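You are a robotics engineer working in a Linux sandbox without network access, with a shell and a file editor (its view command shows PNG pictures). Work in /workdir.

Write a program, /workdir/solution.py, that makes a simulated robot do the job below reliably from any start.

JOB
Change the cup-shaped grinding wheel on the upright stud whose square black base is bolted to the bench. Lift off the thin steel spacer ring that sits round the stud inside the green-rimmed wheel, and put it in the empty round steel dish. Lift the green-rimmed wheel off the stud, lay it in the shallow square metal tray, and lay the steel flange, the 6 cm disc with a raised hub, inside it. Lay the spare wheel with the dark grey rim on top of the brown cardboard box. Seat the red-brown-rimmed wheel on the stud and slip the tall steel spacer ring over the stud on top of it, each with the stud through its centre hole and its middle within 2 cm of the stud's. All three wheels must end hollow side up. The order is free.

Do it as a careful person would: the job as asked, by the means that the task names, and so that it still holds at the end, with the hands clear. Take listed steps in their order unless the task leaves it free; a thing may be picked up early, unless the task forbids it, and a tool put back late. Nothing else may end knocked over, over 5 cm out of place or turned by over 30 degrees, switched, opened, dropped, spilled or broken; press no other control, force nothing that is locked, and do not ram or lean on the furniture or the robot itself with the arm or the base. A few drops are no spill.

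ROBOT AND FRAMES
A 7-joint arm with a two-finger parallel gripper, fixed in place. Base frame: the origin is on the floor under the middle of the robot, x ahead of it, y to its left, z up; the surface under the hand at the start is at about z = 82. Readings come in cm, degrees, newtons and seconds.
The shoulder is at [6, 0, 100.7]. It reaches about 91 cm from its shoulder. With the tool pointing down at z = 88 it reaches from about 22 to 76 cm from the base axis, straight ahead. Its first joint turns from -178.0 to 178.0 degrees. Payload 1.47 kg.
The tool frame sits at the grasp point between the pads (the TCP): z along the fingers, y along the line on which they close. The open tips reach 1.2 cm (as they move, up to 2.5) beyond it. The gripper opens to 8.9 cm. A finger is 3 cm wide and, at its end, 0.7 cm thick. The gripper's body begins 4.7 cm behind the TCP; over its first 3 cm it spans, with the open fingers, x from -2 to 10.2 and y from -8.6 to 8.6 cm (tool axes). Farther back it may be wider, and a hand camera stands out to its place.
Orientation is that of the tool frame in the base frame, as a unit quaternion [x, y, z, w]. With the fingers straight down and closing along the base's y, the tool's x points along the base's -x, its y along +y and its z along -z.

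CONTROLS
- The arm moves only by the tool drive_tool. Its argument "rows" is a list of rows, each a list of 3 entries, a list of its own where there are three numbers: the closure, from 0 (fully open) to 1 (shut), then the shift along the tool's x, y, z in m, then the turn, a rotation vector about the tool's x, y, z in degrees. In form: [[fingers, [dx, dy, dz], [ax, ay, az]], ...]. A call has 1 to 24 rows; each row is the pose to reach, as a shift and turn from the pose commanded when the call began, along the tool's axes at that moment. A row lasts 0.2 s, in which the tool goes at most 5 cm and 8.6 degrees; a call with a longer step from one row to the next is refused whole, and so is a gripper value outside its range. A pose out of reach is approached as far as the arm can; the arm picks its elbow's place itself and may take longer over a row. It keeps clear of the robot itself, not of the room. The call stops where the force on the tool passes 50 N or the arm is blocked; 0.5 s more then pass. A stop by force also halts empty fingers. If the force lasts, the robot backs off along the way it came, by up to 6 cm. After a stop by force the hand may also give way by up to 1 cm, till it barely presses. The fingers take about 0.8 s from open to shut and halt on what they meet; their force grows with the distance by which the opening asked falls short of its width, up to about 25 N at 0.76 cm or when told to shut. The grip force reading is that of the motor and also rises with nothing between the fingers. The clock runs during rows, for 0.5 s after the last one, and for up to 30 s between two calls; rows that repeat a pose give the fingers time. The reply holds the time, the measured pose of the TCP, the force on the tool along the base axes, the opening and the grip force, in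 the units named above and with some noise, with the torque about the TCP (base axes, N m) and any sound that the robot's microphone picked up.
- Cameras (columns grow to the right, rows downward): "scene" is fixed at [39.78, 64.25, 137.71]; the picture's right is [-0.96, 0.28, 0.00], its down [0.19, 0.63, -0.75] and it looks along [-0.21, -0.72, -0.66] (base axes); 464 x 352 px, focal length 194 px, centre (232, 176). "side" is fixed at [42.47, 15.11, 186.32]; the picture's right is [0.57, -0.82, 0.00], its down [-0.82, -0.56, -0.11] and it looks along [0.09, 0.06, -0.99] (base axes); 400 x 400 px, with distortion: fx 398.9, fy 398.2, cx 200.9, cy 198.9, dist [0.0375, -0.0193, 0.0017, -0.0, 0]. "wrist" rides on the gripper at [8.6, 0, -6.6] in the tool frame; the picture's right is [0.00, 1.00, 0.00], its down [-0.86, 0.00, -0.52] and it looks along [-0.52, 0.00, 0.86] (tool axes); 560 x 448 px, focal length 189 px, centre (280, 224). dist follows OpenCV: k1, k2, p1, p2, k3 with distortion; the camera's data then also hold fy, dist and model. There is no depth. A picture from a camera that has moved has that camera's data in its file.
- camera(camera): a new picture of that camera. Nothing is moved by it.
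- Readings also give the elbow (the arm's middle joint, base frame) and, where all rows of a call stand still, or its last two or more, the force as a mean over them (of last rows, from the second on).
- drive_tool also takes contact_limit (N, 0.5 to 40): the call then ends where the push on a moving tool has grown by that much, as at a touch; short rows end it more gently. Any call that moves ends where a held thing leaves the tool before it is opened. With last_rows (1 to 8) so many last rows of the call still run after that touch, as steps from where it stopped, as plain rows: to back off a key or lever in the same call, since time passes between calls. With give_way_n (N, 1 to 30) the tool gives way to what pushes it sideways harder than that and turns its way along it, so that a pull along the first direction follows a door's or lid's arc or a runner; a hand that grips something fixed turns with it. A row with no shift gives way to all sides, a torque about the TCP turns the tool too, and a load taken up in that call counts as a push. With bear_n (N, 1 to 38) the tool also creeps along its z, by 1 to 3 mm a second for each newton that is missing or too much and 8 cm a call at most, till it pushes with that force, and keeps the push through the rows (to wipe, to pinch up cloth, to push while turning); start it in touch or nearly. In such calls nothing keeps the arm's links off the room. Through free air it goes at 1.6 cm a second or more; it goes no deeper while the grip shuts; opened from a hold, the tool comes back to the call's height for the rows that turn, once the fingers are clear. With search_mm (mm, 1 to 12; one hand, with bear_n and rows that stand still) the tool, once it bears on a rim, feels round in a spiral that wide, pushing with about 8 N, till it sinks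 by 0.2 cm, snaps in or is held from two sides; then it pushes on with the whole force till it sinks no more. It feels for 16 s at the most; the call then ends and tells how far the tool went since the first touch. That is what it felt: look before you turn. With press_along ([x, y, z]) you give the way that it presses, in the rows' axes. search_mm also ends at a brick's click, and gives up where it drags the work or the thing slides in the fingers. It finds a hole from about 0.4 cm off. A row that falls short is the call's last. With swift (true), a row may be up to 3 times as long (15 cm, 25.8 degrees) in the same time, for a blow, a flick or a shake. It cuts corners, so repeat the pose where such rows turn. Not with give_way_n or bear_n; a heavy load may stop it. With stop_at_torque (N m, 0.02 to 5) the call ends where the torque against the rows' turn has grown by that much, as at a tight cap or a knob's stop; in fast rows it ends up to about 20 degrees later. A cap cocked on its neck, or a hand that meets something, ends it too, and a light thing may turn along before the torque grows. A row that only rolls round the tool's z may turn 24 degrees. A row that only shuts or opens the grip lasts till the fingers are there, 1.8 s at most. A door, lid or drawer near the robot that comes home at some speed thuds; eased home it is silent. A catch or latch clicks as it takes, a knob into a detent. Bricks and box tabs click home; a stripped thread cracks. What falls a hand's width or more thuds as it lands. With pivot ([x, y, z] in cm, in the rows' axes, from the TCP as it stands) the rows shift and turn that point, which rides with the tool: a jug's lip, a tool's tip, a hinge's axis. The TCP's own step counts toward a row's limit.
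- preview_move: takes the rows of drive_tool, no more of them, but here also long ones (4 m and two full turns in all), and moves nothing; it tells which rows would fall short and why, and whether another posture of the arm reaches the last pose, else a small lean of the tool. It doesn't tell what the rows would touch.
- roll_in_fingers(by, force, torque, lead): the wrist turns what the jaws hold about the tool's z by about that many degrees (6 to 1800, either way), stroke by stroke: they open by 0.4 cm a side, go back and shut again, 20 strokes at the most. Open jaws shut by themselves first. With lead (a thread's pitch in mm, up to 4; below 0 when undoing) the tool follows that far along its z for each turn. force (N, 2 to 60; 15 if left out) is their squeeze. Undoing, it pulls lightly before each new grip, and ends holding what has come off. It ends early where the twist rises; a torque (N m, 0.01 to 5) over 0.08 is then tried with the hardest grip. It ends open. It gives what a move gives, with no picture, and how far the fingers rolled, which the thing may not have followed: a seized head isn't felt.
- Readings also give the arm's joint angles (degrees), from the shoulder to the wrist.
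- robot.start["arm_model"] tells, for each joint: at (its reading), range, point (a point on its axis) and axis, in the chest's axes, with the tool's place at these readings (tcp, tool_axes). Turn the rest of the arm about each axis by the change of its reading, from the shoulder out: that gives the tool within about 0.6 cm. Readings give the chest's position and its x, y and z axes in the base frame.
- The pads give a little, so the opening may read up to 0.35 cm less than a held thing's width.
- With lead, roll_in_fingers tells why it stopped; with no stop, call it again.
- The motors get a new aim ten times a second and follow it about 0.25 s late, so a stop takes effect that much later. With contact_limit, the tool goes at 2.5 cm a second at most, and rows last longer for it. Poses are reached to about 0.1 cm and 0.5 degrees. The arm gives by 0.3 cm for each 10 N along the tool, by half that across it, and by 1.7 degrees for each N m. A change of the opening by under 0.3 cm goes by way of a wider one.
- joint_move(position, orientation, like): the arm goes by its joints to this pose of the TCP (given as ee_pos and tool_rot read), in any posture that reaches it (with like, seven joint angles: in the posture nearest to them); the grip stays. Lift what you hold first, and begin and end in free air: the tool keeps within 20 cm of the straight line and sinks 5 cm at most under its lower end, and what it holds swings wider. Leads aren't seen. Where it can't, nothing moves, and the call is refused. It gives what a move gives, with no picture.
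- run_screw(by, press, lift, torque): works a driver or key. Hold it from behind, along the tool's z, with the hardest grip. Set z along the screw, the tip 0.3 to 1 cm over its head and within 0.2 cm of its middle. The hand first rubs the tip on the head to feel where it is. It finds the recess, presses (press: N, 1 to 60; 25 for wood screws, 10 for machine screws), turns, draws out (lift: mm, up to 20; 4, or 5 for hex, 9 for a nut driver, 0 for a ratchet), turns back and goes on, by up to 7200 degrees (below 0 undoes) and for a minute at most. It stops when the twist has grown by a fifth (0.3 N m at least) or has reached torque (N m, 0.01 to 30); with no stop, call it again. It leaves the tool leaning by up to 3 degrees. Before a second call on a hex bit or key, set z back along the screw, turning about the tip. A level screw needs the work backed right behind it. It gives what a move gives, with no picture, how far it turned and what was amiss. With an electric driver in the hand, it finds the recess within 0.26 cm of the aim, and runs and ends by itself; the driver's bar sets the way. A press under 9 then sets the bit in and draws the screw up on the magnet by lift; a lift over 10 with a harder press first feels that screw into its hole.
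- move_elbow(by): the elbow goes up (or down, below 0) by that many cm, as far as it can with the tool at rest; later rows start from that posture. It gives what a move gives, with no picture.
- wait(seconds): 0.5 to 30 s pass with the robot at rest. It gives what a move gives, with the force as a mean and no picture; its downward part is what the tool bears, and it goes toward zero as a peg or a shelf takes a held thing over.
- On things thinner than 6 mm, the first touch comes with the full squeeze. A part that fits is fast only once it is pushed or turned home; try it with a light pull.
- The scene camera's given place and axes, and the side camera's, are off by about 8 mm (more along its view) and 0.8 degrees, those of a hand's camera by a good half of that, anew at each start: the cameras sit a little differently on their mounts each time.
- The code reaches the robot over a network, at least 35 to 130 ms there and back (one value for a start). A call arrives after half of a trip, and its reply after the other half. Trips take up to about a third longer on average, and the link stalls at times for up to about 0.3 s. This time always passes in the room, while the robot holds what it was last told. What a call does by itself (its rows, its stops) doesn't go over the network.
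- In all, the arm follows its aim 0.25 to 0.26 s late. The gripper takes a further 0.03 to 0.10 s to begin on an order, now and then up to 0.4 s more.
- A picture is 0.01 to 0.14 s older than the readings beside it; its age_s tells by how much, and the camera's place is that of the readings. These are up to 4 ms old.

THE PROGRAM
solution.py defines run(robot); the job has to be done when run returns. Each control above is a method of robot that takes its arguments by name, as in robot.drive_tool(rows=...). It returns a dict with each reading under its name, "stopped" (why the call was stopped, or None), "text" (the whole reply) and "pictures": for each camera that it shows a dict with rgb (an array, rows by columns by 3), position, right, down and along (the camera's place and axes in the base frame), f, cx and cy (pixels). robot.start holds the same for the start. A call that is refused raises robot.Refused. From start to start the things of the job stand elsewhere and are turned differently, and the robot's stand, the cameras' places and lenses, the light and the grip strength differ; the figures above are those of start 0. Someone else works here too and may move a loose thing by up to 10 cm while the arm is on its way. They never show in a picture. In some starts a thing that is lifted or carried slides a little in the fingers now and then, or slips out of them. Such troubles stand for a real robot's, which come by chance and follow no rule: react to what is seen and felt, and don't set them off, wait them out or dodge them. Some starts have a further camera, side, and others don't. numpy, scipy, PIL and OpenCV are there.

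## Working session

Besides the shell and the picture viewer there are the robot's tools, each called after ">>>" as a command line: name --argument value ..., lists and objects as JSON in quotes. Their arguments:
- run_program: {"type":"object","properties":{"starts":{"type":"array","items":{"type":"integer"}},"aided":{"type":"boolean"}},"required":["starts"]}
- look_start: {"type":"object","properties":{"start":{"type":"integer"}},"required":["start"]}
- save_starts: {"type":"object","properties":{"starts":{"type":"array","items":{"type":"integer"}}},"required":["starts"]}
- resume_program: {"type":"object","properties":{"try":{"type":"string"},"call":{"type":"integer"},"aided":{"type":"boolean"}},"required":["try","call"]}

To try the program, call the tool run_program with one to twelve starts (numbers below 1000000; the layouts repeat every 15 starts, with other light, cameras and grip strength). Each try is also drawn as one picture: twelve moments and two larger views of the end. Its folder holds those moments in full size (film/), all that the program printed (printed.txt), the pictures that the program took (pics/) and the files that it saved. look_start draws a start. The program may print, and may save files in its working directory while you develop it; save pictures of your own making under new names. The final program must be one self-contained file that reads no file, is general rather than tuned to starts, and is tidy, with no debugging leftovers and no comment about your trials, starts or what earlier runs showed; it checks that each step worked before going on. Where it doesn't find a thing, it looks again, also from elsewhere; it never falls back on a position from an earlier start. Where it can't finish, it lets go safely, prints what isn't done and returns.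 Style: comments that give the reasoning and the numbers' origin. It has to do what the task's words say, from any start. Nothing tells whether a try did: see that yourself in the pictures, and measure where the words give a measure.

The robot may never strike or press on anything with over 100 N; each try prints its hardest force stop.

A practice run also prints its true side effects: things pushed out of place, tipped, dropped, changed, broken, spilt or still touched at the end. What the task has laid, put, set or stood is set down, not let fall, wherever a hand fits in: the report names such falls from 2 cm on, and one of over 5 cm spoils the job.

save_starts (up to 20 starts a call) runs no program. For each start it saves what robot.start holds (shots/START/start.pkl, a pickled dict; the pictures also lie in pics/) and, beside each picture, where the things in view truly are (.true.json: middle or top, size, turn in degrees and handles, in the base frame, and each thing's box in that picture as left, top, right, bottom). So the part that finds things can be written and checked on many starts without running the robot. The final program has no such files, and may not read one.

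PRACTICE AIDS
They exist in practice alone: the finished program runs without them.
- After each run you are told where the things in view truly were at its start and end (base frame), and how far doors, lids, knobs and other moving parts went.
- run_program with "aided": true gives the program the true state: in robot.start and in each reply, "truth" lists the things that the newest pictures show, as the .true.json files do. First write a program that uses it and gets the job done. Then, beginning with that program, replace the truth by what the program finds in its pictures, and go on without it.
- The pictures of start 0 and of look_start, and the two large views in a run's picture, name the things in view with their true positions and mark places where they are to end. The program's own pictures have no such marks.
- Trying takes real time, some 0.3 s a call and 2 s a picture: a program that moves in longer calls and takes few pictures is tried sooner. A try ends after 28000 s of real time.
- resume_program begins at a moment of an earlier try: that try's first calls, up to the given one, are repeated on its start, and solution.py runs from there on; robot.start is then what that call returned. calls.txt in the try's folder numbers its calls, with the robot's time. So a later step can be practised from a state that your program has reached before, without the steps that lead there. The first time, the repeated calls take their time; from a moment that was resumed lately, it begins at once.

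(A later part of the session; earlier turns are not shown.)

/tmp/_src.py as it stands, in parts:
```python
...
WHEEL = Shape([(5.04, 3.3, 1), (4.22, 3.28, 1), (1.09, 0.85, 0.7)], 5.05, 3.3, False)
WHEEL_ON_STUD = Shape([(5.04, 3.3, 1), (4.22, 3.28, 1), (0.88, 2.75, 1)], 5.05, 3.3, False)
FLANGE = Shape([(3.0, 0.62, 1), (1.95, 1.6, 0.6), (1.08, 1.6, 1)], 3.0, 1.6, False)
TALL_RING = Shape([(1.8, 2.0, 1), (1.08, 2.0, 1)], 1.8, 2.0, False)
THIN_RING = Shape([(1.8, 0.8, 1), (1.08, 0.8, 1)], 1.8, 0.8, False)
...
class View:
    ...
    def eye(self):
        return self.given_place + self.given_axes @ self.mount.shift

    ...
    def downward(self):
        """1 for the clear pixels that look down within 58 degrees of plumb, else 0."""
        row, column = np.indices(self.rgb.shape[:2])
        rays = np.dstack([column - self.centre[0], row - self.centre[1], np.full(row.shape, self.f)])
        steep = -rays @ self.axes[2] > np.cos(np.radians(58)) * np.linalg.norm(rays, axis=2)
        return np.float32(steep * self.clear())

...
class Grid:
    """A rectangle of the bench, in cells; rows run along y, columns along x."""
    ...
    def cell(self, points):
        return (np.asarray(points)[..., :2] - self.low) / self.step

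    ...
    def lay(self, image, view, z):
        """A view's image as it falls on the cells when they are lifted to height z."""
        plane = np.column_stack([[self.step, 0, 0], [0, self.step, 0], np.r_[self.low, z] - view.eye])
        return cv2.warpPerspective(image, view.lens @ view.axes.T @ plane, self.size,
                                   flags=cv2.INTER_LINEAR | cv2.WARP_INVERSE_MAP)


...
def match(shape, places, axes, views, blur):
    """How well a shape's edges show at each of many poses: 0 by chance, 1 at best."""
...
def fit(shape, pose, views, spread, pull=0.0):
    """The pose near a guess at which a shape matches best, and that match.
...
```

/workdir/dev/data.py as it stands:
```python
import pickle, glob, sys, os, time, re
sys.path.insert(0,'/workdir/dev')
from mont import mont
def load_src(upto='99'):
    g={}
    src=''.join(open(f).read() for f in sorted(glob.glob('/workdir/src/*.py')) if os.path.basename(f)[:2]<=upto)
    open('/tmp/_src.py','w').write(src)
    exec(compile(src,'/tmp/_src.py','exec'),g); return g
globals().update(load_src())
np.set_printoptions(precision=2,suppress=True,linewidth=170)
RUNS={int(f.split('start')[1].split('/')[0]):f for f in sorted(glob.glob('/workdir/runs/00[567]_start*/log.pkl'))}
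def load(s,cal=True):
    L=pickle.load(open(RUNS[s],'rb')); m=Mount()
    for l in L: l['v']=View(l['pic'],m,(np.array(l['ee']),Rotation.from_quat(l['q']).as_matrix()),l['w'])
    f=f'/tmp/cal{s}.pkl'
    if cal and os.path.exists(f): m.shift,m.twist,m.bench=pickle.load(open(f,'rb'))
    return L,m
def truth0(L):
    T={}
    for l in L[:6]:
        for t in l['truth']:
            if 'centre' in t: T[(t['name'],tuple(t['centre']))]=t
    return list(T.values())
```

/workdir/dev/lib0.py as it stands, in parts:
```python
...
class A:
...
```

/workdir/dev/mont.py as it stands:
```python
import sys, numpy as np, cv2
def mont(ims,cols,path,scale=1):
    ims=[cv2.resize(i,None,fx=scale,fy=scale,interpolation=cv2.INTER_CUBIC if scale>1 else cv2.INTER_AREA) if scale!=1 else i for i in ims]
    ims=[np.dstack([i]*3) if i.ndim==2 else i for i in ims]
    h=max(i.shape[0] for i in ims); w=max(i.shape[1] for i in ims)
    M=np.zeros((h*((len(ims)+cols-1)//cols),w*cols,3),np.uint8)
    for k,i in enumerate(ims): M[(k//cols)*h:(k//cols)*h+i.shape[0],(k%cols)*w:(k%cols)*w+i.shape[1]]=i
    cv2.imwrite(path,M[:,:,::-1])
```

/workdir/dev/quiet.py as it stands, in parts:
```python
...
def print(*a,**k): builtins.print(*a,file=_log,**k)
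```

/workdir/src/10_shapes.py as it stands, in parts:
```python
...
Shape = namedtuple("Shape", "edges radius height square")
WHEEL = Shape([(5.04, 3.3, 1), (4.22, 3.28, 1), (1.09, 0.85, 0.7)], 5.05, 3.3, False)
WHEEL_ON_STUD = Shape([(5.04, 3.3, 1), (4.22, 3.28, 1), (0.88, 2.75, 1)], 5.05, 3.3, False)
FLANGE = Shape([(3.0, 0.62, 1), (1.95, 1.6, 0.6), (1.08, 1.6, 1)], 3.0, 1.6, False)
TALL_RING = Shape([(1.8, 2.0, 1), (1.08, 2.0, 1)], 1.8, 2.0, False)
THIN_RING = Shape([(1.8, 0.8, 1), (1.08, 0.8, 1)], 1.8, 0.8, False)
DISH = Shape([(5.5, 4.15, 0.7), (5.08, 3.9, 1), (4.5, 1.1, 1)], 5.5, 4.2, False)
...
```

```bash
cd /workdir/dev; cat > t6.py <<'E'
from data import *
I=np.eye(3)
SH={'thin':(THIN_RING,'spacer ring',.8),'tall':(TALL_RING,'spacer ring',2),'flange':(FLANGE,'wheel flange',1.6),'red':(WHEEL,'cup wheel',3.3),'grey':(WHEEL,'cup wheel',3.3),'green':(WHEEL,'cup wheel',3.3)}
def tr(l,name):
    sh,tn,h=SH[name]; c=[t for t in l['truth'] if t['name']==tn and abs(t['size'][2]-h)<.5 and np.hypot(*(np.array(t['centre'])-l['ee'])[:2])<8]
    return min(c,key=lambda t:np.linalg.norm(np.array(t['centre'])-l['ee'])) if c else None
R=[]
for s in map(int,sys.argv[1:]):
    L,m=load(s)
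    for k,l in enumerate(L):
        if not isinstance(l['tag'],tuple): continue
        st,name=l['tag']; sh=SH[name][0]; t=tr(l,name)
        if t is None: continue
        c=np.array(t['centre'])-[0,0,sh.height/2]
        if st in('hover','low','left'):
            if name=='green' and st!='left' or name=='red' and st=='left': sh=WHEEL_ON_STUD
            p,sc=fit(sh,(np.r_[c[:2]+[.1,-.1],c[2]+m.bench-82],I),[l['v']],[.2,.2,0,0,0,0]); R.append((s,st,name,p[0]-c,sc,0,0))
        if st in('gripped','carried') and l['w']>.5:
            t0=time.time(); p,sc=fit(sh,(c+[.1,-.1,.1],I),[l['v']],[.3,.3,.3,4,4,0],.01); R.append((s,st,name,p[0]-c,sc,np.degrees(np.arccos(p[1][2,2])),t['tilt']))
pickle.dump(R,open('/tmp/r%s.pkl'%sys.argv[1],'wb'))
E
cat > t6b.py <<'E'
import pickle,numpy as np
np.set_printoptions(precision=2,suppress=True,linewidth=170)
R=pickle.load(open('/tmp/r0.pkl','rb'))+pickle.load(open('/tmp/r8.pkl','rb'))
off={s:np.median([r[3] for r in R if r[0]==s and r[1]=='low'],0) for s in range(15)}
for st in('hover','low','gripped','carried','left'):
  for n in('thin','tall','flange','red','grey','green'):
    Q=[r for r in R if r[1]==st and r[2]==n]; e=np.array([r[3]-off[r[0]] for r in Q]); sc=[r[4] for r in Q]
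    print(st,n,len(Q),'mean',e.mean(0),'sd',e.std(0),'max',abs(e).max(0),'score %.2f %.2f'%(min(sc),np.median(sc)),'tilt err %.1f %.1f'%(np.mean([abs(r[5]-r[6]) for r in Q]),max(abs(r[5]-r[6]) for r in Q)))
E
(python t6.py 0 1 2 3 4 5 6 7  &  python t6.py 8 9 10 11 12 13 14; wait); python t6b.py
```

```text
hover thin 15 mean [-0.08 -0.05  0.  ] sd [0.03 0.03 0.  ] max [0.13 0.12 0.  ] score 0.43 0.49 tilt err 0.0 0.0
hover tall 16 mean [-0.    0.01  0.  ] sd [0.05 0.03 0.  ] max [0.11 0.06 0.  ] score 0.73 0.82 tilt err 0.0 0.0
hover flange 20 mean [-0.03 -0.    0.  ] sd [0.04 0.03 0.  ] max [0.08 0.09 0.  ] score 0.65 0.67 tilt err 0.0 0.0
hover red 19 mean [-0.02 -0.02  0.  ] sd [0.04 0.05 0.  ] max [0.08 0.11 0.  ] score 0.76 0.79 tilt err 0.0 0.0
hover grey 15 mean [-0.05 -0.01  0.  ] sd [0.03 0.03 0.  ] max [0.1  0.05 0.  ] score 0.57 0.69 tilt err 0.0 0.0
hover green 15 mean [-0.02 -0.02  0.  ] sd [0.03 0.03 0.  ] max [0.08 0.08 0.  ] score 0.65 0.68 tilt err 0.0 0.0
low thin 15 mean [ 0. -0.  0.] sd [0.02 0.01 0.  ] max [0.06 0.03 0.  ] score 0.45 0.47 tilt err 0.0 0.0
low tall 16 mean [0.01 0.01 0.  ] sd [0.05 0.02 0.  ] max [0.12 0.04 0.  ] score 0.60 0.68 tilt err 0.0 0.0
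low flange 20 mean [-0.    0.01  0.  ] sd [0.02 0.02 0.  ] max [0.04 0.08 0.  ] score 0.60 0.68 tilt err 0.0 0.0
low red 19 mean [-0.   -0.01  0.  ] sd [0.03 0.03 0.  ] max [0.06 0.07 0.  ] score 0.74 0.78 tilt err 0.0 0.0
low grey 15 mean [-0.03 -0.    0.  ] sd [0.04 0.02 0.  ] max [0.07 0.04 0.  ] score 0.57 0.67 tilt err 0.0 0.0
low green 15 mean [-0.   -0.01  0.  ] sd [0.03 0.02 0.  ] max [0.09 0.05 0.  ] score 0.65 0.69 tilt err 0.0 0.0
gripped thin 15 mean [-0.74 -0.24  0.07] sd [0.2  0.11 0.19] max [0.98 0.37 0.47] score 0.49 0.51 tilt err 5.5 17.2
gripped tall 16 mean [-0.07 -0.07 -0.15] sd [0.13 0.09 0.15] max [0.39 0.24 0.45] score 0.50 0.63 tilt err 1.9 6.0
gripped flange 20 mean [-0.03 -0.03 -0.06] sd [0.06 0.04 0.07] max [0.19 0.13 0.25] score 0.59 0.68 tilt err 1.5 3.8
gripped red 18 mean [-0.06  0.01 -0.15] sd [0.04 0.06 0.06] max [0.13 0.13 0.25] score 0.76 0.80 tilt err 0.6 1.1
gripped grey 15 mean [-0.07 -0.02 -0.13] sd [0.06 0.04 0.06] max [0.22 0.09 0.23] score 0.63 0.69 tilt err 0.5 0.9
gripped green 15 mean [-0.06  0.01 -0.15] sd [0.03 0.05 0.04] max [0.1  0.12 0.25] score 0.53 0.61 tilt err 0.7 3.1
carried thin 15 mean [ 0.1  -0.04  0.03] sd [0.11 0.05 0.12] max [0.34 0.11 0.3 ] score 0.40 0.50 tilt err 1.7 3.2
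carried tall 15 mean [-0.03 -0.03 -0.06] sd [0.11 0.06 0.16] max [0.22 0.15 0.26] score 0.47 0.65 tilt err 1.4 3.4
carried flange 14 mean [-0.05  0.01 -0.04] sd [0.07 0.07 0.14] max [0.19 0.15 0.43] score 0.46 0.65 tilt err 1.3 3.1
carried red 15 mean [-0.06 -0.01 -0.12] sd [0.04 0.05 0.04] max [0.17 0.08 0.2 ] score 0.72 0.80 tilt err 0.5 1.1
carried grey 15 mean [-0.06 -0.02 -0.12] sd [0.06 0.07 0.05] max [0.2  0.19 0.19] score 0.60 0.70 tilt err 0.5 1.4
carried green 15 mean [-0.08  0.   -0.13] sd [0.04 0.07 0.03] max [0.15 0.13 0.18] score 0.65 0.74 tilt err 0.4 0.8
left thin 15 mean [ 0.   -0.01  0.  ] sd [0.05 0.08 0.  ] max [0.12 0.23 0.  ] score 0.37 0.55 tilt err 0.0 0.0
left tall 15 mean [0.01 0.03 0.  ] sd [0.06 0.05 0.  ] max [0.11 0.18 0.  ] score 0.47 0.65 tilt err 0.0 0.0
left flange 14 mean [-0.03  0.03  0.  ] sd [0.04 0.05 0.  ] max [0.14 0.12 0.  ] score 0.58 0.63 tilt err 0.0 0.0
left red 15 mean [ 0.07 -0.03  0.  ] sd [0.22 0.09 0.  ] max [0.62 0.35 0.  ] score 0.42 0.73 tilt err 0.0 0.0
left grey 15 mean [-0.03  0.03  0.  ] sd [0.07 0.05 0.  ] max [0.18 0.14 0.  ] score 0.66 0.71 tilt err 0.0 0.0
left green 15 mean [-0.01  0.01  0.  ] sd [0.04 0.04 0.  ] max [0.1  0.07 0.  ] score 0.65 0.69 tilt err 0.0 0.0
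```

```bash
cd /workdir/dev; cat > t7.py <<'E'
from data import *
exec(open('t6.py').read().split('R=[]')[0])
rs=np.arange(.7,5.4,.02); A={}
for s in (0,1,2,3,5,6,7,9,10,11):
    L,m=load(s)
    for l in L:
        if not isinstance(l['tag'],tuple): continue
        st,name=l['tag']; sh=SH[name][0]; t=tr(l,name)
        if t is None or st not in('low','gripped','left') or (name,st) in(('red','left'),('green','low'),('green','gripped'),('thin','gripped')): continue
        c=np.array(t['centre'])-[0,0,sh.height/2]
        c[2]=min([82,82.35,83.25,83.4,86,86.5,86.9],key=lambda z:abs(z-c[2]))+(m.bench-82)/2
        p,sc=fit(sh,(c,I),[l['v']],[.15,.15,0,0,0,0])
        for e in sh.edges:
            rr=e[0]+np.arange(-.3,.31,.02)
            A.setdefault(('wheel' if sh is WHEEL else name,e),[]).append([match(sh._replace(edges=[(r,e[1],1)]),p[0][None],I[None],[l['v']],.7)[0] for r in rr])
for k,v in A.items():
    v=np.mean(v,0); print(k,round(k[1][0]-.3+.02*v.argmax(),2),round(v.max(),2),v[::3])
E
python t7.py
cat > t8.py <<'E'
from data import *
ims=[]
for s in (2,8,13):
    L,m=load(s)
    for tag in [('low','thin'),('carried','thin'),('left','thin'),('carried','tall'),('above','tall'),('left','tall'),('carried','flange')]:
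        l=[l for l in L if l['tag']==tag][-1]; ims.append(l['v'].rgb[180:310,215:345])
mont(ims,7,'/workdir/v/a.png',1.8)
E
python t8.py
```

```text
('thin', (1.8, 0.8, 1)) 1.8 0.47 [0.06 0.16 0.3  0.4  0.45 0.47 0.45 0.37 0.28 0.22 0.18]
('thin', (1.08, 0.8, 1)) 1.08 0.54 [0.23 0.27 0.32 0.4  0.5  0.54 0.49 0.35 0.2  0.08 0.02]
('wheel', (5.04, 3.3, 1)) 5.0 0.67 [0.16 0.27 0.43 0.58 0.66 0.65 0.55 0.42 0.31 0.23 0.17]
('wheel', (4.22, 3.28, 1)) 4.2 0.71 [0.39 0.43 0.51 0.61 0.69 0.7  0.64 0.48 0.3  0.15 0.07]
('wheel', (1.09, 0.85, 0.7)) 1.07 0.81 [0.2  0.31 0.48 0.67 0.79 0.8  0.7  0.53 0.34 0.2  0.11]
('flange', (3.0, 0.62, 1)) 3.0 0.66 [0.18 0.27 0.38 0.49 0.61 0.66 0.6  0.48 0.38 0.29 0.21]
('flange', (1.95, 1.6, 0.6)) 1.91 0.44 [0.14 0.24 0.35 0.41 0.44 0.43 0.38 0.32 0.29 0.29 0.28]
('flange', (1.08, 1.6, 1)) 1.06 0.78 [0.07 0.18 0.38 0.61 0.76 0.77 0.65 0.45 0.26 0.15 0.09]
('tall', (1.8, 2.0, 1)) 1.78 0.57 [0.05 0.14 0.29 0.44 0.54 0.57 0.48 0.32 0.2  0.14 0.13]
('tall', (1.08, 2.0, 1)) 1.06 0.73 [0.25 0.31 0.42 0.59 0.71 0.71 0.58 0.38 0.2  0.09 0.03]
```

View /workdir/v/a.png

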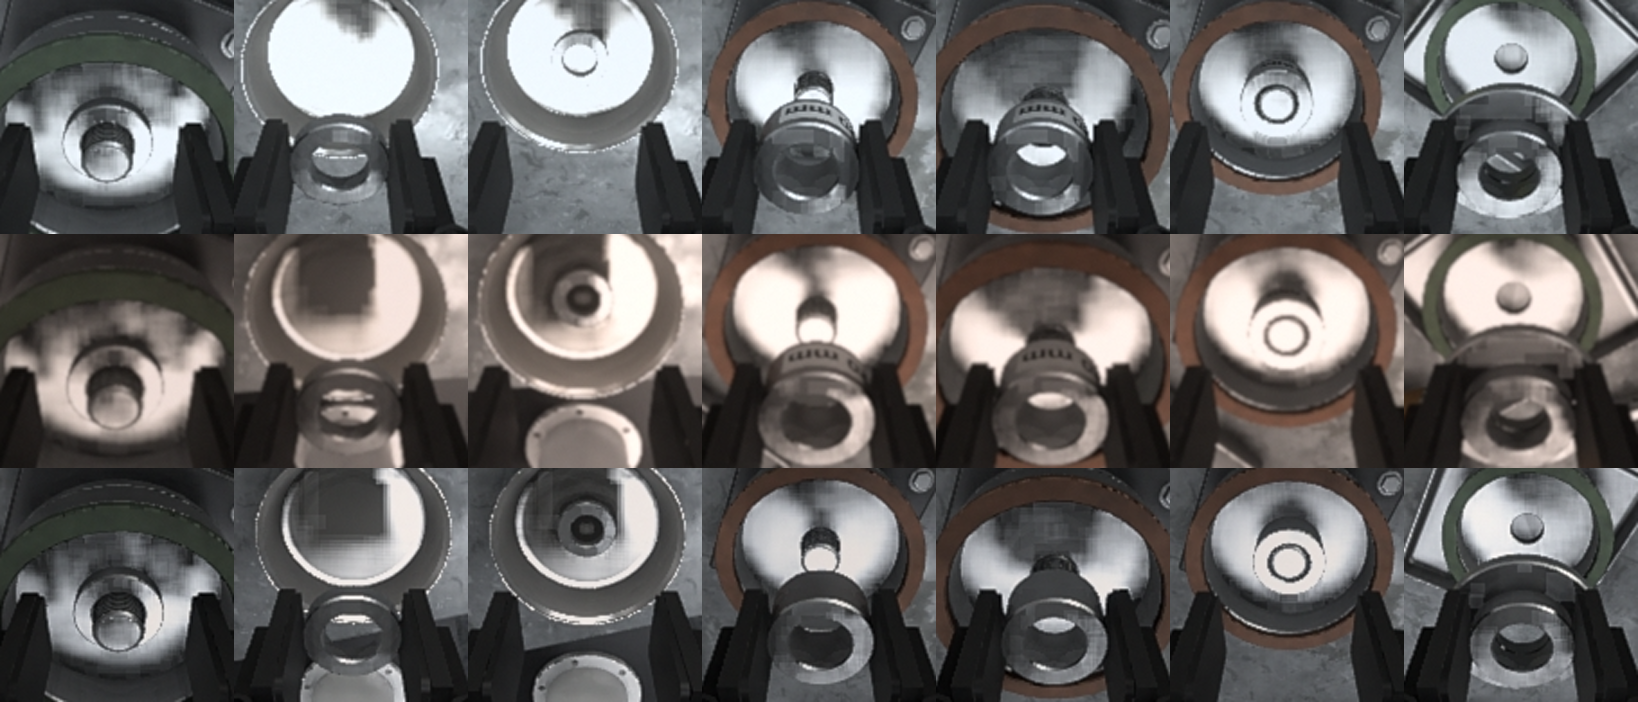

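```bash
cd /workdir/dev; python - <<'E'
p='/workdir/src/10_shapes.py'; s=open(p).read()
s=s.replace("(5.04, 3.3, 1), (4.22, 3.28, 1)","(5.0, 3.3, 1), (4.2, 3.3, 1)").replace("(1.09, 0.85, 0.7)","(1.07, 0.85, 0.7)").replace("(1.95, 1.6, 0.6), (1.08","(1.92, 1.6, 0.6), (1.06").replace("(1.8, 2.0, 1), (1.08","(1.79, 2.0, 1), (1.07").replace("(1.8, 0.8, 1), (1.08","(1.79, 0.8, 1), (1.07")
open(p,'w').write(s)
E
cat > t9.py <<'E'
from data import *
ims=[]
for s in (2,7,13):
    L,m=load(s); V=[l['v'] for l in L[:6]]; t0=time.time()
    g=Grid((5,-50),(95,80),.3); P=[]
    box=lambda a:cv2.GaussianBlur(a,(0,0),2.2)
    for v in V:
        a=g.lay(v.tones[...,0],v,m.bench); a=cv2.GaussianBlur(a,(0,0),.8); a=a-cv2.GaussianBlur(a,(0,0),2)
        ok=cv2.erode(g.lay(v.downward(),v,m.bench),np.ones((7,7)))>.99
        P.append((a,box(a*a),ok))
    best=[np.zeros(g.size[::-1],np.float32) for v in V]; cnt=sum(p[2].astype(int) for p in P)
    for i,j in itertools.combinations(range(6),2):
        n=2*box(P[i][0]*P[j][0])/(P[i][1]+P[j][1]+1e-6)*P[i][2]*P[j][2]
        best[i]=np.maximum(best[i],n); best[j]=np.maximum(best[j],n)
    B=np.max(best,0); print(time.time()-t0)
    im=np.dstack([np.clip(B,0,1)*255]*3).astype(np.uint8); im[B<.7,1:]//=2; im[cnt<2]=(0,0,90)
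    for t in truth0(L):
        c=g.cell(t['centre']).astype(int); cv2.circle(im,tuple(map(int,c)),1,(0,255,0),-1)
    ims.append(im[::-1])
mont(ims,3,'/workdir/v/a.png',1.8)
E
python t9.py
```

```text
0.187225341796875
0.1258223056793213
0.1343066692352295
```

View /workdir/v/a.png

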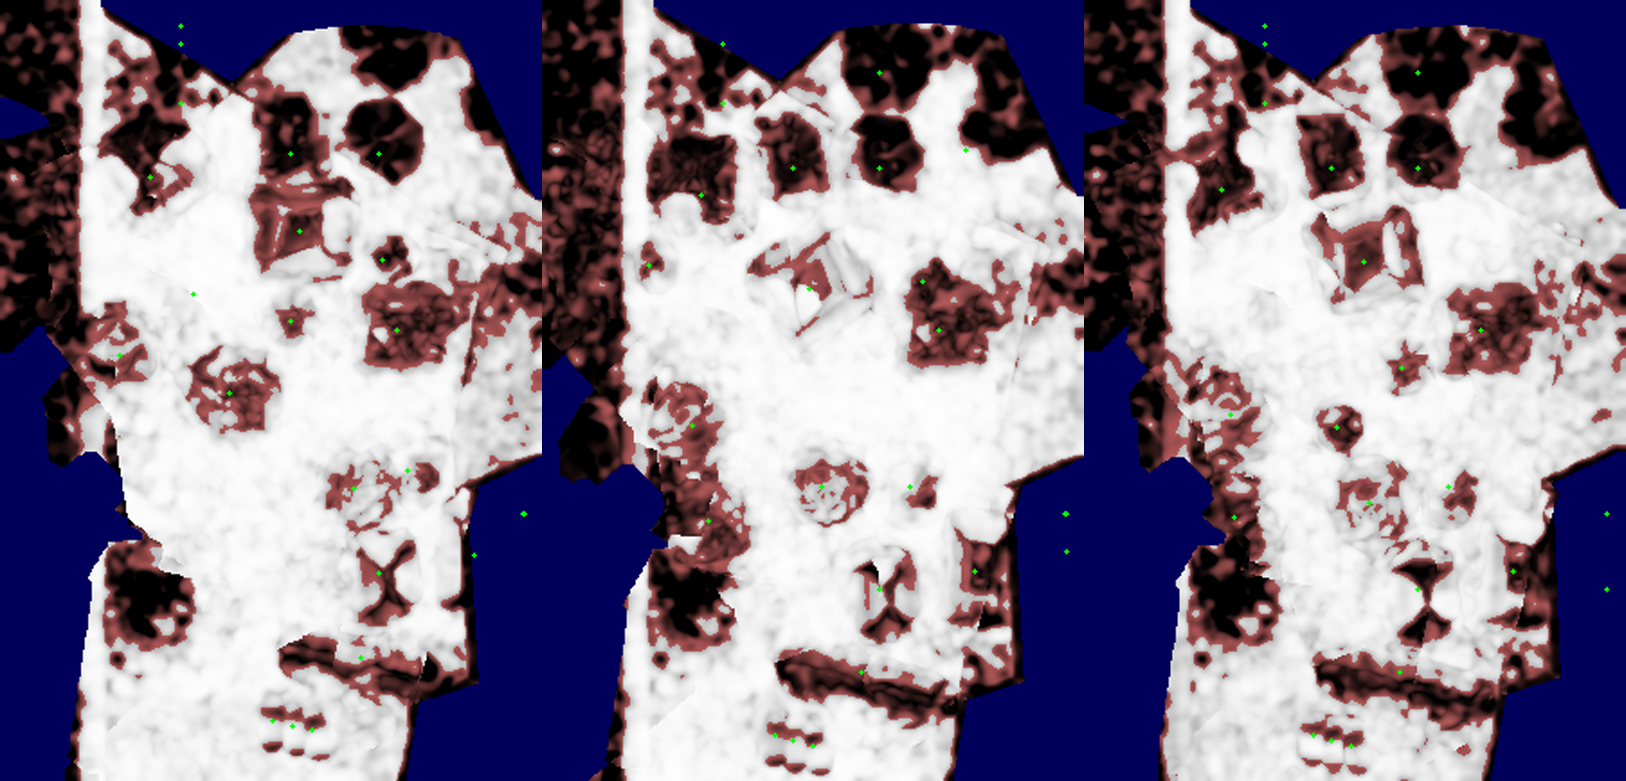

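```bash
cd /workdir; ls runs/007_start9 runs/007_start9/film | head -30; ls runs; for s in 9 4 10; do echo == $s; cat runs/007_start$s/printed.txt | tail -5 | cut -c1-600; grep -n -i -B1 -A1 "LOST" runs/007_start$s/log.txt | cut -c1-220; done
```

```text
runs/007_start9:
calls.txt
film
film.png
log.pkl
log.txt
pics
printed.txt
solution.py

runs/007_start9/film:
00_0s.png
01_17s.png
02_34s.png
03_53s.png
04_71s.png
05_89s.png
06_117s.png
07_139s.png
08_163s.png
09_195s.png
10_233s.png
11_263s.png
002_start0
003_start0
004_start0
005_start0
006_start1
006_start3
006_start5
007_start10
007_start11
007_start12
007_start13
007_start14
007_start2
007_start4
007_start6
007_start7
007_start8
007_start9
== 9
140-   TRUE [('spacer', [43.9, -26.0, 83.8], 0), ('cup wh', [68.4, 13.7, 84.0], 0), ('wheel ', [68.5, 13.2, 84.1], 0), ('cup wh', [46.9, 1.7, 83.6], 0), ('cup wh', [62.7, -39.9, 83.6], 0), ('spacer', [84.7, 13.4, 83.0], 
141:LOST
142-go [ 62.74 -35.01 102.  ] err [-0.11 -0.11 -0.02] [ 0.07 -0.4  -0.02] None F [0.5, 0.1, -0.5] w 7.99 0.0 el 121.26
== 4
105-   TRUE [('spacer', [42.2, -14.2, 83.8], 0), ('cup wh', [57.0, 35.9, 84.0], 0), ('wheel ', [43.5, 23.6, 82.8], 0), ('cup wh', [24.7, 21.3, 83.6], 0), ('cup wh', [60.9, 14.0, 83.6], 0), ('spacer', [47.4, 2.8, 83.0], 0
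106:LOST
107-go [ 44.12  23.56 102.  ] err [-0.08  0.01 -0.08] [0. 0. 0.] None F [-0.8, -0.8, -0.2] w 8.43 0.0 el 130.59
--
128-   TRUE [('spacer', [42.2, -14.2, 83.8], 0), ('cup wh', [57.0, 35.9, 84.0], 0), ('wheel ', [43.2, 23.2, 82.8], 0), ('cup wh', [24.7, 21.3, 83.6], 0), ('cup wh', [60.9, 14.0, 83.6], 0), ('spacer', [47.4, 2.8, 83.0], 0
129:LOST
130-go [43.84 23.85 95.15] err [-0.16 -0.02 -0.17] [0.08 0.14 0.  ] None F [0.0, -0.2, 0.8] w 8.88 0.0 el 130.43
--
150-   TRUE [('spacer', [42.2, -14.2, 83.8], 0), ('cup wh', [57.0, 35.9, 84.0], 0), ('wheel ', [43.2, 23.2, 82.8], 0), ('cup wh', [24.7, 21.3, 83.6], 0), ('cup wh', [60.9, 14.0, 83.6], 0), ('spacer', [47.4, 2.8, 83.0], 0
151:LOST
152-go [43.78 23.54 95.04] err [-0.22 -0.08 -0.15] [-0.02  0.47 -0.  ] None F [-0.2, -0.8, -0.5] w 8.15 0.0 el 130.3
== 10
109-   TRUE [('spacer', [45.1, -0.8, 83.8], 0), ('cup wh', [58.7, 39.2, 84.0], 0), ('wheel ', [28.2, 21.7, 82.8], 0), ('cup wh', [25.7, 41.6, 83.6], 0), ('cup wh', [60.0, -10.1, 83.6], 0), ('spacer', [47.1, 29.8, 83.0], 
110:LOST
111-go [ 39.2   28.12 101.91] err [ 0.04 -0.19  0.14] [ 0.04 -0.11  0.04] None F [-0.4, 0.3, -0.4] w 8.26 0.1 el 130.32
```

```bash
cd /workdir/dev; cat > t9.py <<'E'
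from data import *
ims=[]
for s in (2,7,13):
    L,m=load(s); V=[l['v'] for l in L[:6]]; t0=time.time()
    g=Grid((5,-50),(95,80),.25); P=[]
    box=lambda a:cv2.GaussianBlur(a,(0,0),2.6)
    for v in V:
        a=g.lay(v.tones[...,0],v,m.bench); a=cv2.GaussianBlur(a,(0,0),1)-cv2.GaussianBlur(a,(0,0),2.5)
        ok=(g.lay(v.downward(),v,m.bench)>.99)
        lim=np.median(abs(a[ok]))*6
        ok=cv2.erode(np.uint8(ok&(abs(a)<lim)),np.ones((3,3)))
        a=np.tanh(a/lim*4)
        P.append((a,box(a*a),ok))
    B=0; cnt=sum((g.lay(v.downward(),v,m.bench)>.99).astype(int) for v in V)
    for i,j in itertools.combinations(range(6),2):
        B=np.maximum(B,2*box(P[i][0]*P[j][0])/(P[i][1]+P[j][1]+1e-6)*P[i][2]*P[j][2])
    print(time.time()-t0,lim)
    bare=cv2.morphologyEx(np.uint8(B>.7),cv2.MORPH_OPEN,cv2.getStructuringElement(cv2.MORPH_ELLIPSE,(9,9)))
    bare=cv2.morphologyEx(bare,cv2.MORPH_CLOSE,cv2.getStructuringElement(cv2.MORPH_ELLIPSE,(7,7)))
    im=np.dstack([np.clip(B,0,1)*255]*3).astype(np.uint8); im[bare==0,1:]//=2; im[cnt<2]=(0,0,90)
    for t in truth0(L):
        c=g.cell(t['centre']).astype(int); cv2.circle(im,tuple(map(int,c)),int(min(t.get('size',[1,1])[:2])*2),(0,255,0),1)
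    ims.append(im[::-1])
mont(ims,3,'/workdir/v/a.png',1.5)
E
python t9.py
```

```text
0.3515462875366211 0.09506607
0.25051021575927734 0.09760666
0.23908138275146484 0.10093403
```

View /workdir/v/a.png

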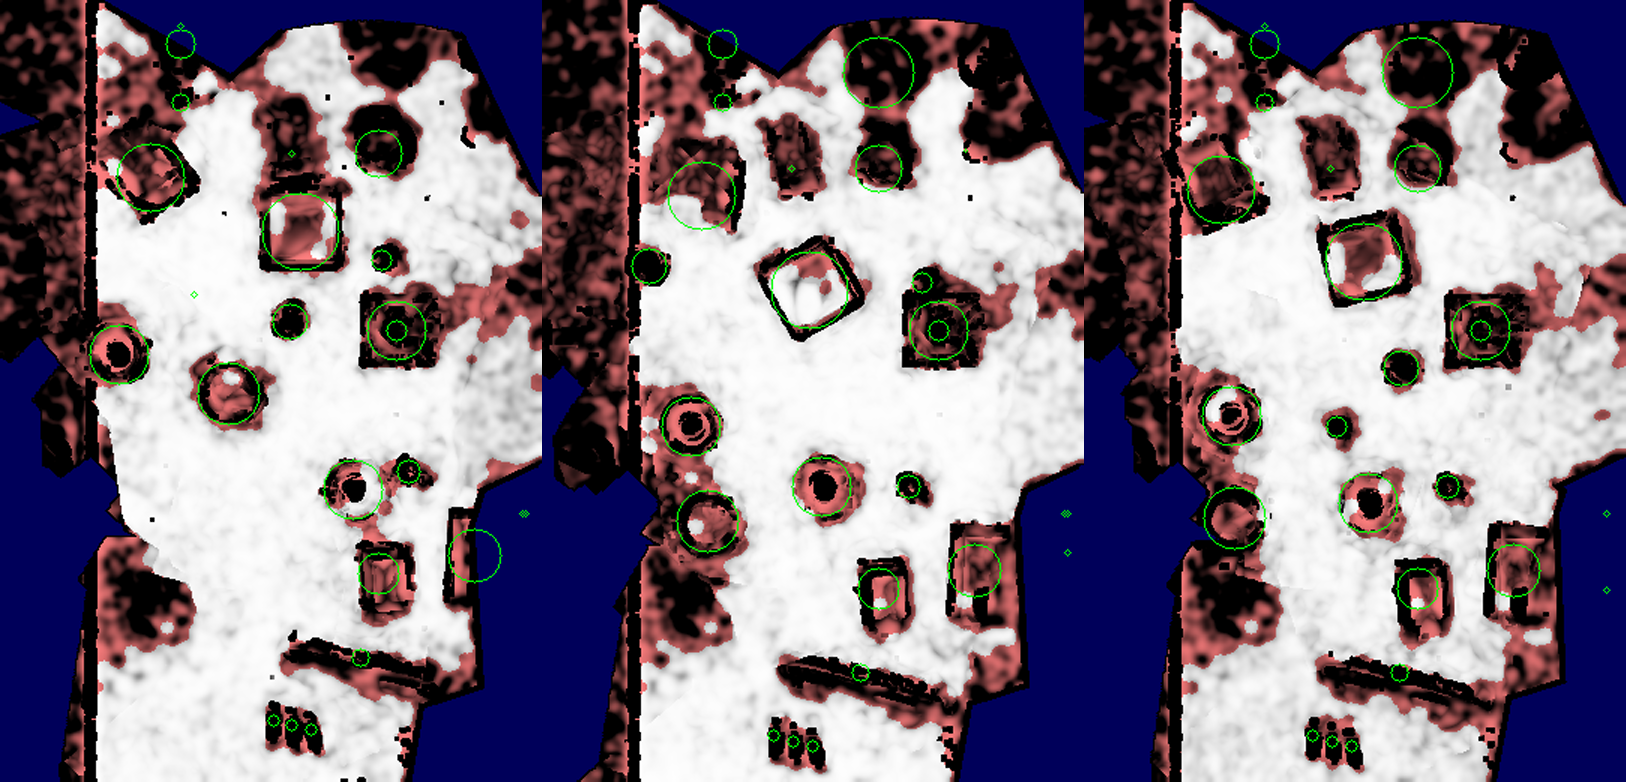

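```bash
cd /workdir; sed -n '88,150p' runs/007_start4/log.txt | grep -v TRUE | cut -c1-170 | head -40; echo; sed -n '96,110p' runs/007_start10/log.txt | grep -v TRUE | cut -c1-170; echo;  sed -n '128,141p' runs/007_start9/log.txt | grep -v TRUE | cut -c1-170
```

```text
go [59.23 32.18 96.  ] err [-0.04 -0.05  0.  ] [0. 0. 0.] None F [-0.7, -0.3, -0.2] w 2.13 0.2 el 124.81
go [44.18 23.53 96.  ] err [-0.06 -0.11 -0.13] [-0.05 -0.1  -0.27] None F [-0.1, 0.6, -0.1] w 5.2 0.0 el 130.55
go [44.18 23.53 87.54] err [ 0.   -0.02 -0.06] [-0.11  0.12 -0.27] None F [0.3, 0.4, 0.2] w 5.28 0.0 el 129.97
go [44.18 23.56 87.6 ] err [-0.02 -0.05 -0.08] [-0.08  0.01 -0.27] None F [0.9, 0.5, -0.3] w 5.28 0.0 el 129.97
   fine 1 [-0.02 -0.02 -0.02]
go [44.18 23.56 85.4 ] err [-0.09  0.11  0.03] [-0.11  0.12 -0.27] None F [0.7, 0.5, -0.3] w 5.21 0.1 el 130.11
go [44.26 23.42 85.31] err [-0.02  0.01  0.04] [-0.08  0.01 -0.27] None F [0.1, 0.0, 0.3] w 5.21 0.2 el 130.0
go [44.2  23.52 85.3 ] err [0.01 0.08 0.04] [-0.08  0.01 -0.27] None F [0.1, 0.7, -0.3] w 5.24 0.0 el 129.76
go [44.17 23.46 85.3 ] err [-0.03  0.05  0.04] [-0.08  0.01 -0.27] None F [0.5, -0.1, 0.0] w 5.24 0.1 el 129.67
   fine 2 [-0.04 -0.02 -0.  ]
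go [44.17 23.46 85.3 ] err [-0.03  0.06  0.04] [-0.08  0.01 -0.27] None F [0.7, -0.3, -0.2] w 3.75 27.6 el 129.67
[0.03, 0.03, -0.02]
go [44.17 23.46 88.84] err [-0.05  0.1  -0.03] [-0.05 -0.09 -0.16] stopped in row 4: the held thing left the tool; the commanded pose is now the measured one F [0.3, 0.0,
go [44.12 23.56 96.  ] err [-0.06  0.14 -0.04] [0.11 0.03 0.01] None F [-0.4, 0.0, -0.2] w 0.02 22.8 el 130.24
[0.01, 0.0, 0.02]
LOST
go [ 44.12  23.56 102.  ] err [-0.08  0.01 -0.08] [0. 0. 0.] None F [-0.8, -0.8, -0.2] w 8.43 0.0 el 130.59
===== flange 1
go [ 44.12  23.56 102.  ] err [-0.02  0.05 -0.1 ] [-0.06  0.22 -0.  ] None F [-0.2, 0.0, -0.6] w 8.87 0.0 el 130.3
go [43.88 23.84 96.  ] err [0.   0.2  0.06] [-0.05  0.02 -0.22] None F [0.3, 0.2, 0.5] w 5.21 0.2 el 130.24
go [43.88 23.84 87.54] err [-0.07  0.08  0.08] [-0.05  0.02 -0.22] None F [0.3, -0.6, 0.5] w 5.21 0.0 el 130.02
go [43.94 23.75 87.46] err [-0.05  0.09 -0.  ] [-0.05  0.01 -0.33] None F [-1.0, -0.1, 0.3] w 5.21 0.0 el 130.26
go [43.93 23.75 87.54] err [-0.06  0.03  0.02] [-0.05  0.01 -0.33] None F [-0.1, 0.4, 0.3] w 5.21 0.0 el 130.34
go [43.93 23.81 87.52] err [-0.01 -0.03 -0.01] [-0.05  0.01 -0.33] None F [-0.2, -0.3, -0.2] w 5.21 0.0 el 130.34
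   fine 2 [ 0.04 -0.06 -0.03]
go [43.93 23.81 85.32] err [0.08 0.01 0.02] [-0.05  0.01 -0.33] None F [0.5, 0.3, 0.3] w 5.21 0.1 el 129.68
go [43.8  23.82 85.32] err [ 0.09 -0.06  0.05] [-0.05  0.02 -0.22] None F [0.2, -0.5, -0.3] w 5.21 0.1 el 129.73
go [43.79 23.9  85.29] err [ 0.12 -0.05  0.06] [-0.05  0.02 -0.22] None F [0.0, 0.4, -0.6] w 5.21 0.1 el 129.72
   fine 2 [0.03 0.01 0.01]
go [43.79 23.9  85.29] err [ 0.11 -0.06  0.08] [-0.05  0.02 -0.22] None F [0.2, -0.2, -1.2] w 3.69 27.6 el 129.72
[0.02, -0.05, 0.0]
go [43.79 23.9  88.84] err [-0.05 -0.11  0.08] [-0.05  0.01 -0.33] None F [-0.6, 0.3, -2.2] w 3.69 28.1 el 130.25
go [43.79 23.9  96.  ] err [ 0.05 -0.05 -6.85] [-0.1  -0.24 -0.22] stopped in row 1: the held thing left the tool; the commanded pose is now the measured one F [-0.9, 0.2
[0.01, 0.0, -0.04]
LOST
go [43.84 23.85 95.15] err [-0.16 -0.02 -0.17] [0.08 0.14 0.  ] None F [0.0, -0.2, 0.8] w 8.88 0.0 el 130.43
===== flange 2
go [43.84 23.85 96.  ] err [-0.1  -0.05 -0.2 ] [ 0.08  0.14 -0.11] None F [0.3, 0.0, -0.1] w 8.88 0.1 el 130.29
go [43.58 23.44 96.  ] err [-0.12 -0.04 -0.26] [-0.04 -0.1  -0.09] None F [-0.7, 0.5, 0.2] w 5.18 0.0 el 130.45
go [43.58 23.44 87.54] err [ 0.02 -0.01 -0.12] [0.   0.16 0.02] None F [0.8, 0.4, -0.1] w 5.18 0.0 el 129.95

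go [26.43 21.01 85.48] err [ 0.08  0.03 -0.09] [-0.24 -0.2  -0.01] None F [0.4, 0.0, -0.4] w 5.19 0.0 el 128.7
go [26.43 21.09 85.43] err [ 0.04  0.08 -0.05] [-0.24 -0.2  -0.01] None F [-0.3, 0.7, 0.0] w 5.19 0.0 el 128.85
go [26.47 21.04 85.39] err [ 0.03  0.16 -0.1 ] [-0.24 -0.2  -0.01] None F [0.3, 0.2, 0.0] w 5.19 0.2 el 128.42
   fine 2 [-0.01  0.08 -0.05]
go [26.47 21.04 85.39] err [ 0.03  0.16 -0.08] [-0.14 -0.15 -0.01] None F [0.3, 0.2, -0.5] w 3.8 27.6 el 128.82
[0.02, -0.04, -0.03]
go [26.47 21.04 88.84] err [-0.1   0.03 -0.05] [-0.14 -0.15 -0.01] None F [0.9, 0.0, -1.5] w 3.8 27.6 el 127.89
go [26.47 21.04 96.  ] err [-0.1  -0.01 -0.13] [-0.14 -0.15 -0.01] None F [0.1, 0.8, -1.7] w 3.8 28.0 el 126.23
[-0.03, -0.01, 0.02]
go [59.16 39.26 96.  ] err [-19.96 -11.14  -0.09] [-0.79  0.16  5.75] stopped in row 7: the held thing left the tool; the commanded pose is now the measured one F [-1.4, 
stopped in row 7: the held thing left the tool; the commanded pose is now the measured one
LOST

go [ 62.67 -35.04  85.91] err [-0.   -0.02 -0.08] [ 0.   -0.15  0.09] None F [-0.6, -0.7, -0.1] w 3.05 0.3 el 119.04
go [ 62.68 -35.04  86.02] err [-0.03 -0.03 -0.05] [-0.02 -0.26  0.09] None F [0.7, 0.3, -0.2] w 3.05 0.1 el 119.42
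go [ 62.7  -35.02  85.98] err [-0.06 -0.05 -0.02] [ 0.   -0.15  0.09] None F [0.1, -0.1, 1.3] w 3.05 0.0 el 119.11
go [ 62.74 -35.01  85.96] err [ 0.    0.03 -0.08] [ 0.   -0.15  0.09] None F [-0.1, 0.1, -0.4] w 3.05 0.0 el 119.11
   fine 2 [ 0.06  0.08 -0.06]
go [ 62.74 -35.01  85.96] err [-0.01  0.03 -0.07] [-0.21 -0.09 -0.03] None F [0.9, -0.3, 0.2] w 1.1 28.1 el 119.12
[0.09, -0.06, -0.06]
go [ 62.74 -35.01  89.44] err [-0.09 -0.05 -0.1 ] [ 0.   -0.15  0.09] None F [0.3, 1.0, -2.5] w 1.1 28.5 el 119.96
go [ 62.74 -35.01  96.  ] err [-0.08 -0.02 -0.01] [-0.27 -0.31  0.07] None F [-0.1, 0.0, 0.1] w 0.0 20.0 el 121.04
[0.0, 0.03, -0.01]
LOST
```

```bash
cd /workdir; python - <<'E'
import pickle,numpy as np
for s in range(15):
    d=pickle.load(open(f'shots/{s}/start.pkl','rb'))
    if s==0: print(d.keys()); print(d['arm_model'])
    print(s,d['ee_pos'],d['chest position'],d['joint angles'][6],[round(x,2) for x in d['arm_model']['joints'][0]['point']] if 'joints' in d['arm_model'] else '')
E
```

```text
dict_keys(['stopped', 'text', 'clock', 'ee_pos', 'tool_rot', 'ft_force', 'wrist_torque', 'grip_width', 'gripper_force', 'joint angles', 'elbow', 'chest position', 'chest axes', 'pictures', 'arm_model'])
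{'at': [67.1, -1.69, 0.35, 93.78, 0.01, 87.9, -112.52], 'range': [[-175.0, 175.0], [-116.0, 118.0], [-175.0, 175.0], [-3.0, 181.0], [-175.0, 175.0], [-95.0, 178.0], [-175.0, 175.0]], 'point': [[6.0, 0.0, 0.0], [6.0, 0.0, 0.0], [5.66, -0.8, 29.29], [7.68, 4.05, 29.44], [20.91, 35.92, 35.94], [20.91, 35.92, 35.94], [23.82, 42.94, 26.24]], 'axis': [[0.0, 0.0, 1.0], [-0.9212, 0.3891, 0.0], [-0.0115, -0.0272, 0.9996], [-0.9236, 0.3834, -0.0002], [0.3832, 0.923, -0.0364], [-0.9236, 0.3834, 0.0001], [0.0, 0.0002, -1.0]], 'slides': [False, False, False, False, False, False, False], 'tcp': [23.82, 42.95, 11.26], 'tool_axes': [[-1.0, 0.0004, 0.0], [0.0004, 1.0, 0.0002], [0.0, 0.0002, -1.0]]}
0 [23.83, 42.93, 111.95] [-0.02, 0.0, 100.69] -112.5 
1 [37.61, -10.84, 109.81] [0.01, 0.01, 100.7] 130.6 
2 [32.78, 32.66, 119.04] [-0.0, 0.02, 100.7] -129.4 
3 [27.9, 36.92, 119.67] [-0.0, -0.02, 100.7] -120.7 
4 [41.85, -6.05, 118.87] [-0.01, 0.01, 100.71] 137.7 
5 [31.38, -6.48, 117.0] [-0.01, -0.01, 100.72] 125.9 
6 [31.24, 37.55, 118.84] [-0.02, 0.01, 100.72] -123.9 
7 [43.28, -17.13, 114.79] [0.01, -0.01, 100.71] 152.6 
8 [32.24, 31.33, 120.1] [-0.0, -0.01, 100.69] -130.1 
9 [35.91, 15.61, 116.05] [0.0, -0.0, 100.69] -137.6 
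10 [13.24, 33.21, 119.58] [0.01, 0.02, 100.72] -102.4 
11 [24.3, 34.81, 115.33] [-0.0, 0.01, 100.68] -118.5 
12 [45.33, -15.68, 117.0] [-0.01, 0.01, 100.7] 153.9 
13 [39.07, -2.03, 117.23] [-0.0, 0.0, 100.71] 143.0 
14 [47.41, 24.59, 109.94] [0.01, -0.0, 100.72] -149.2 
```

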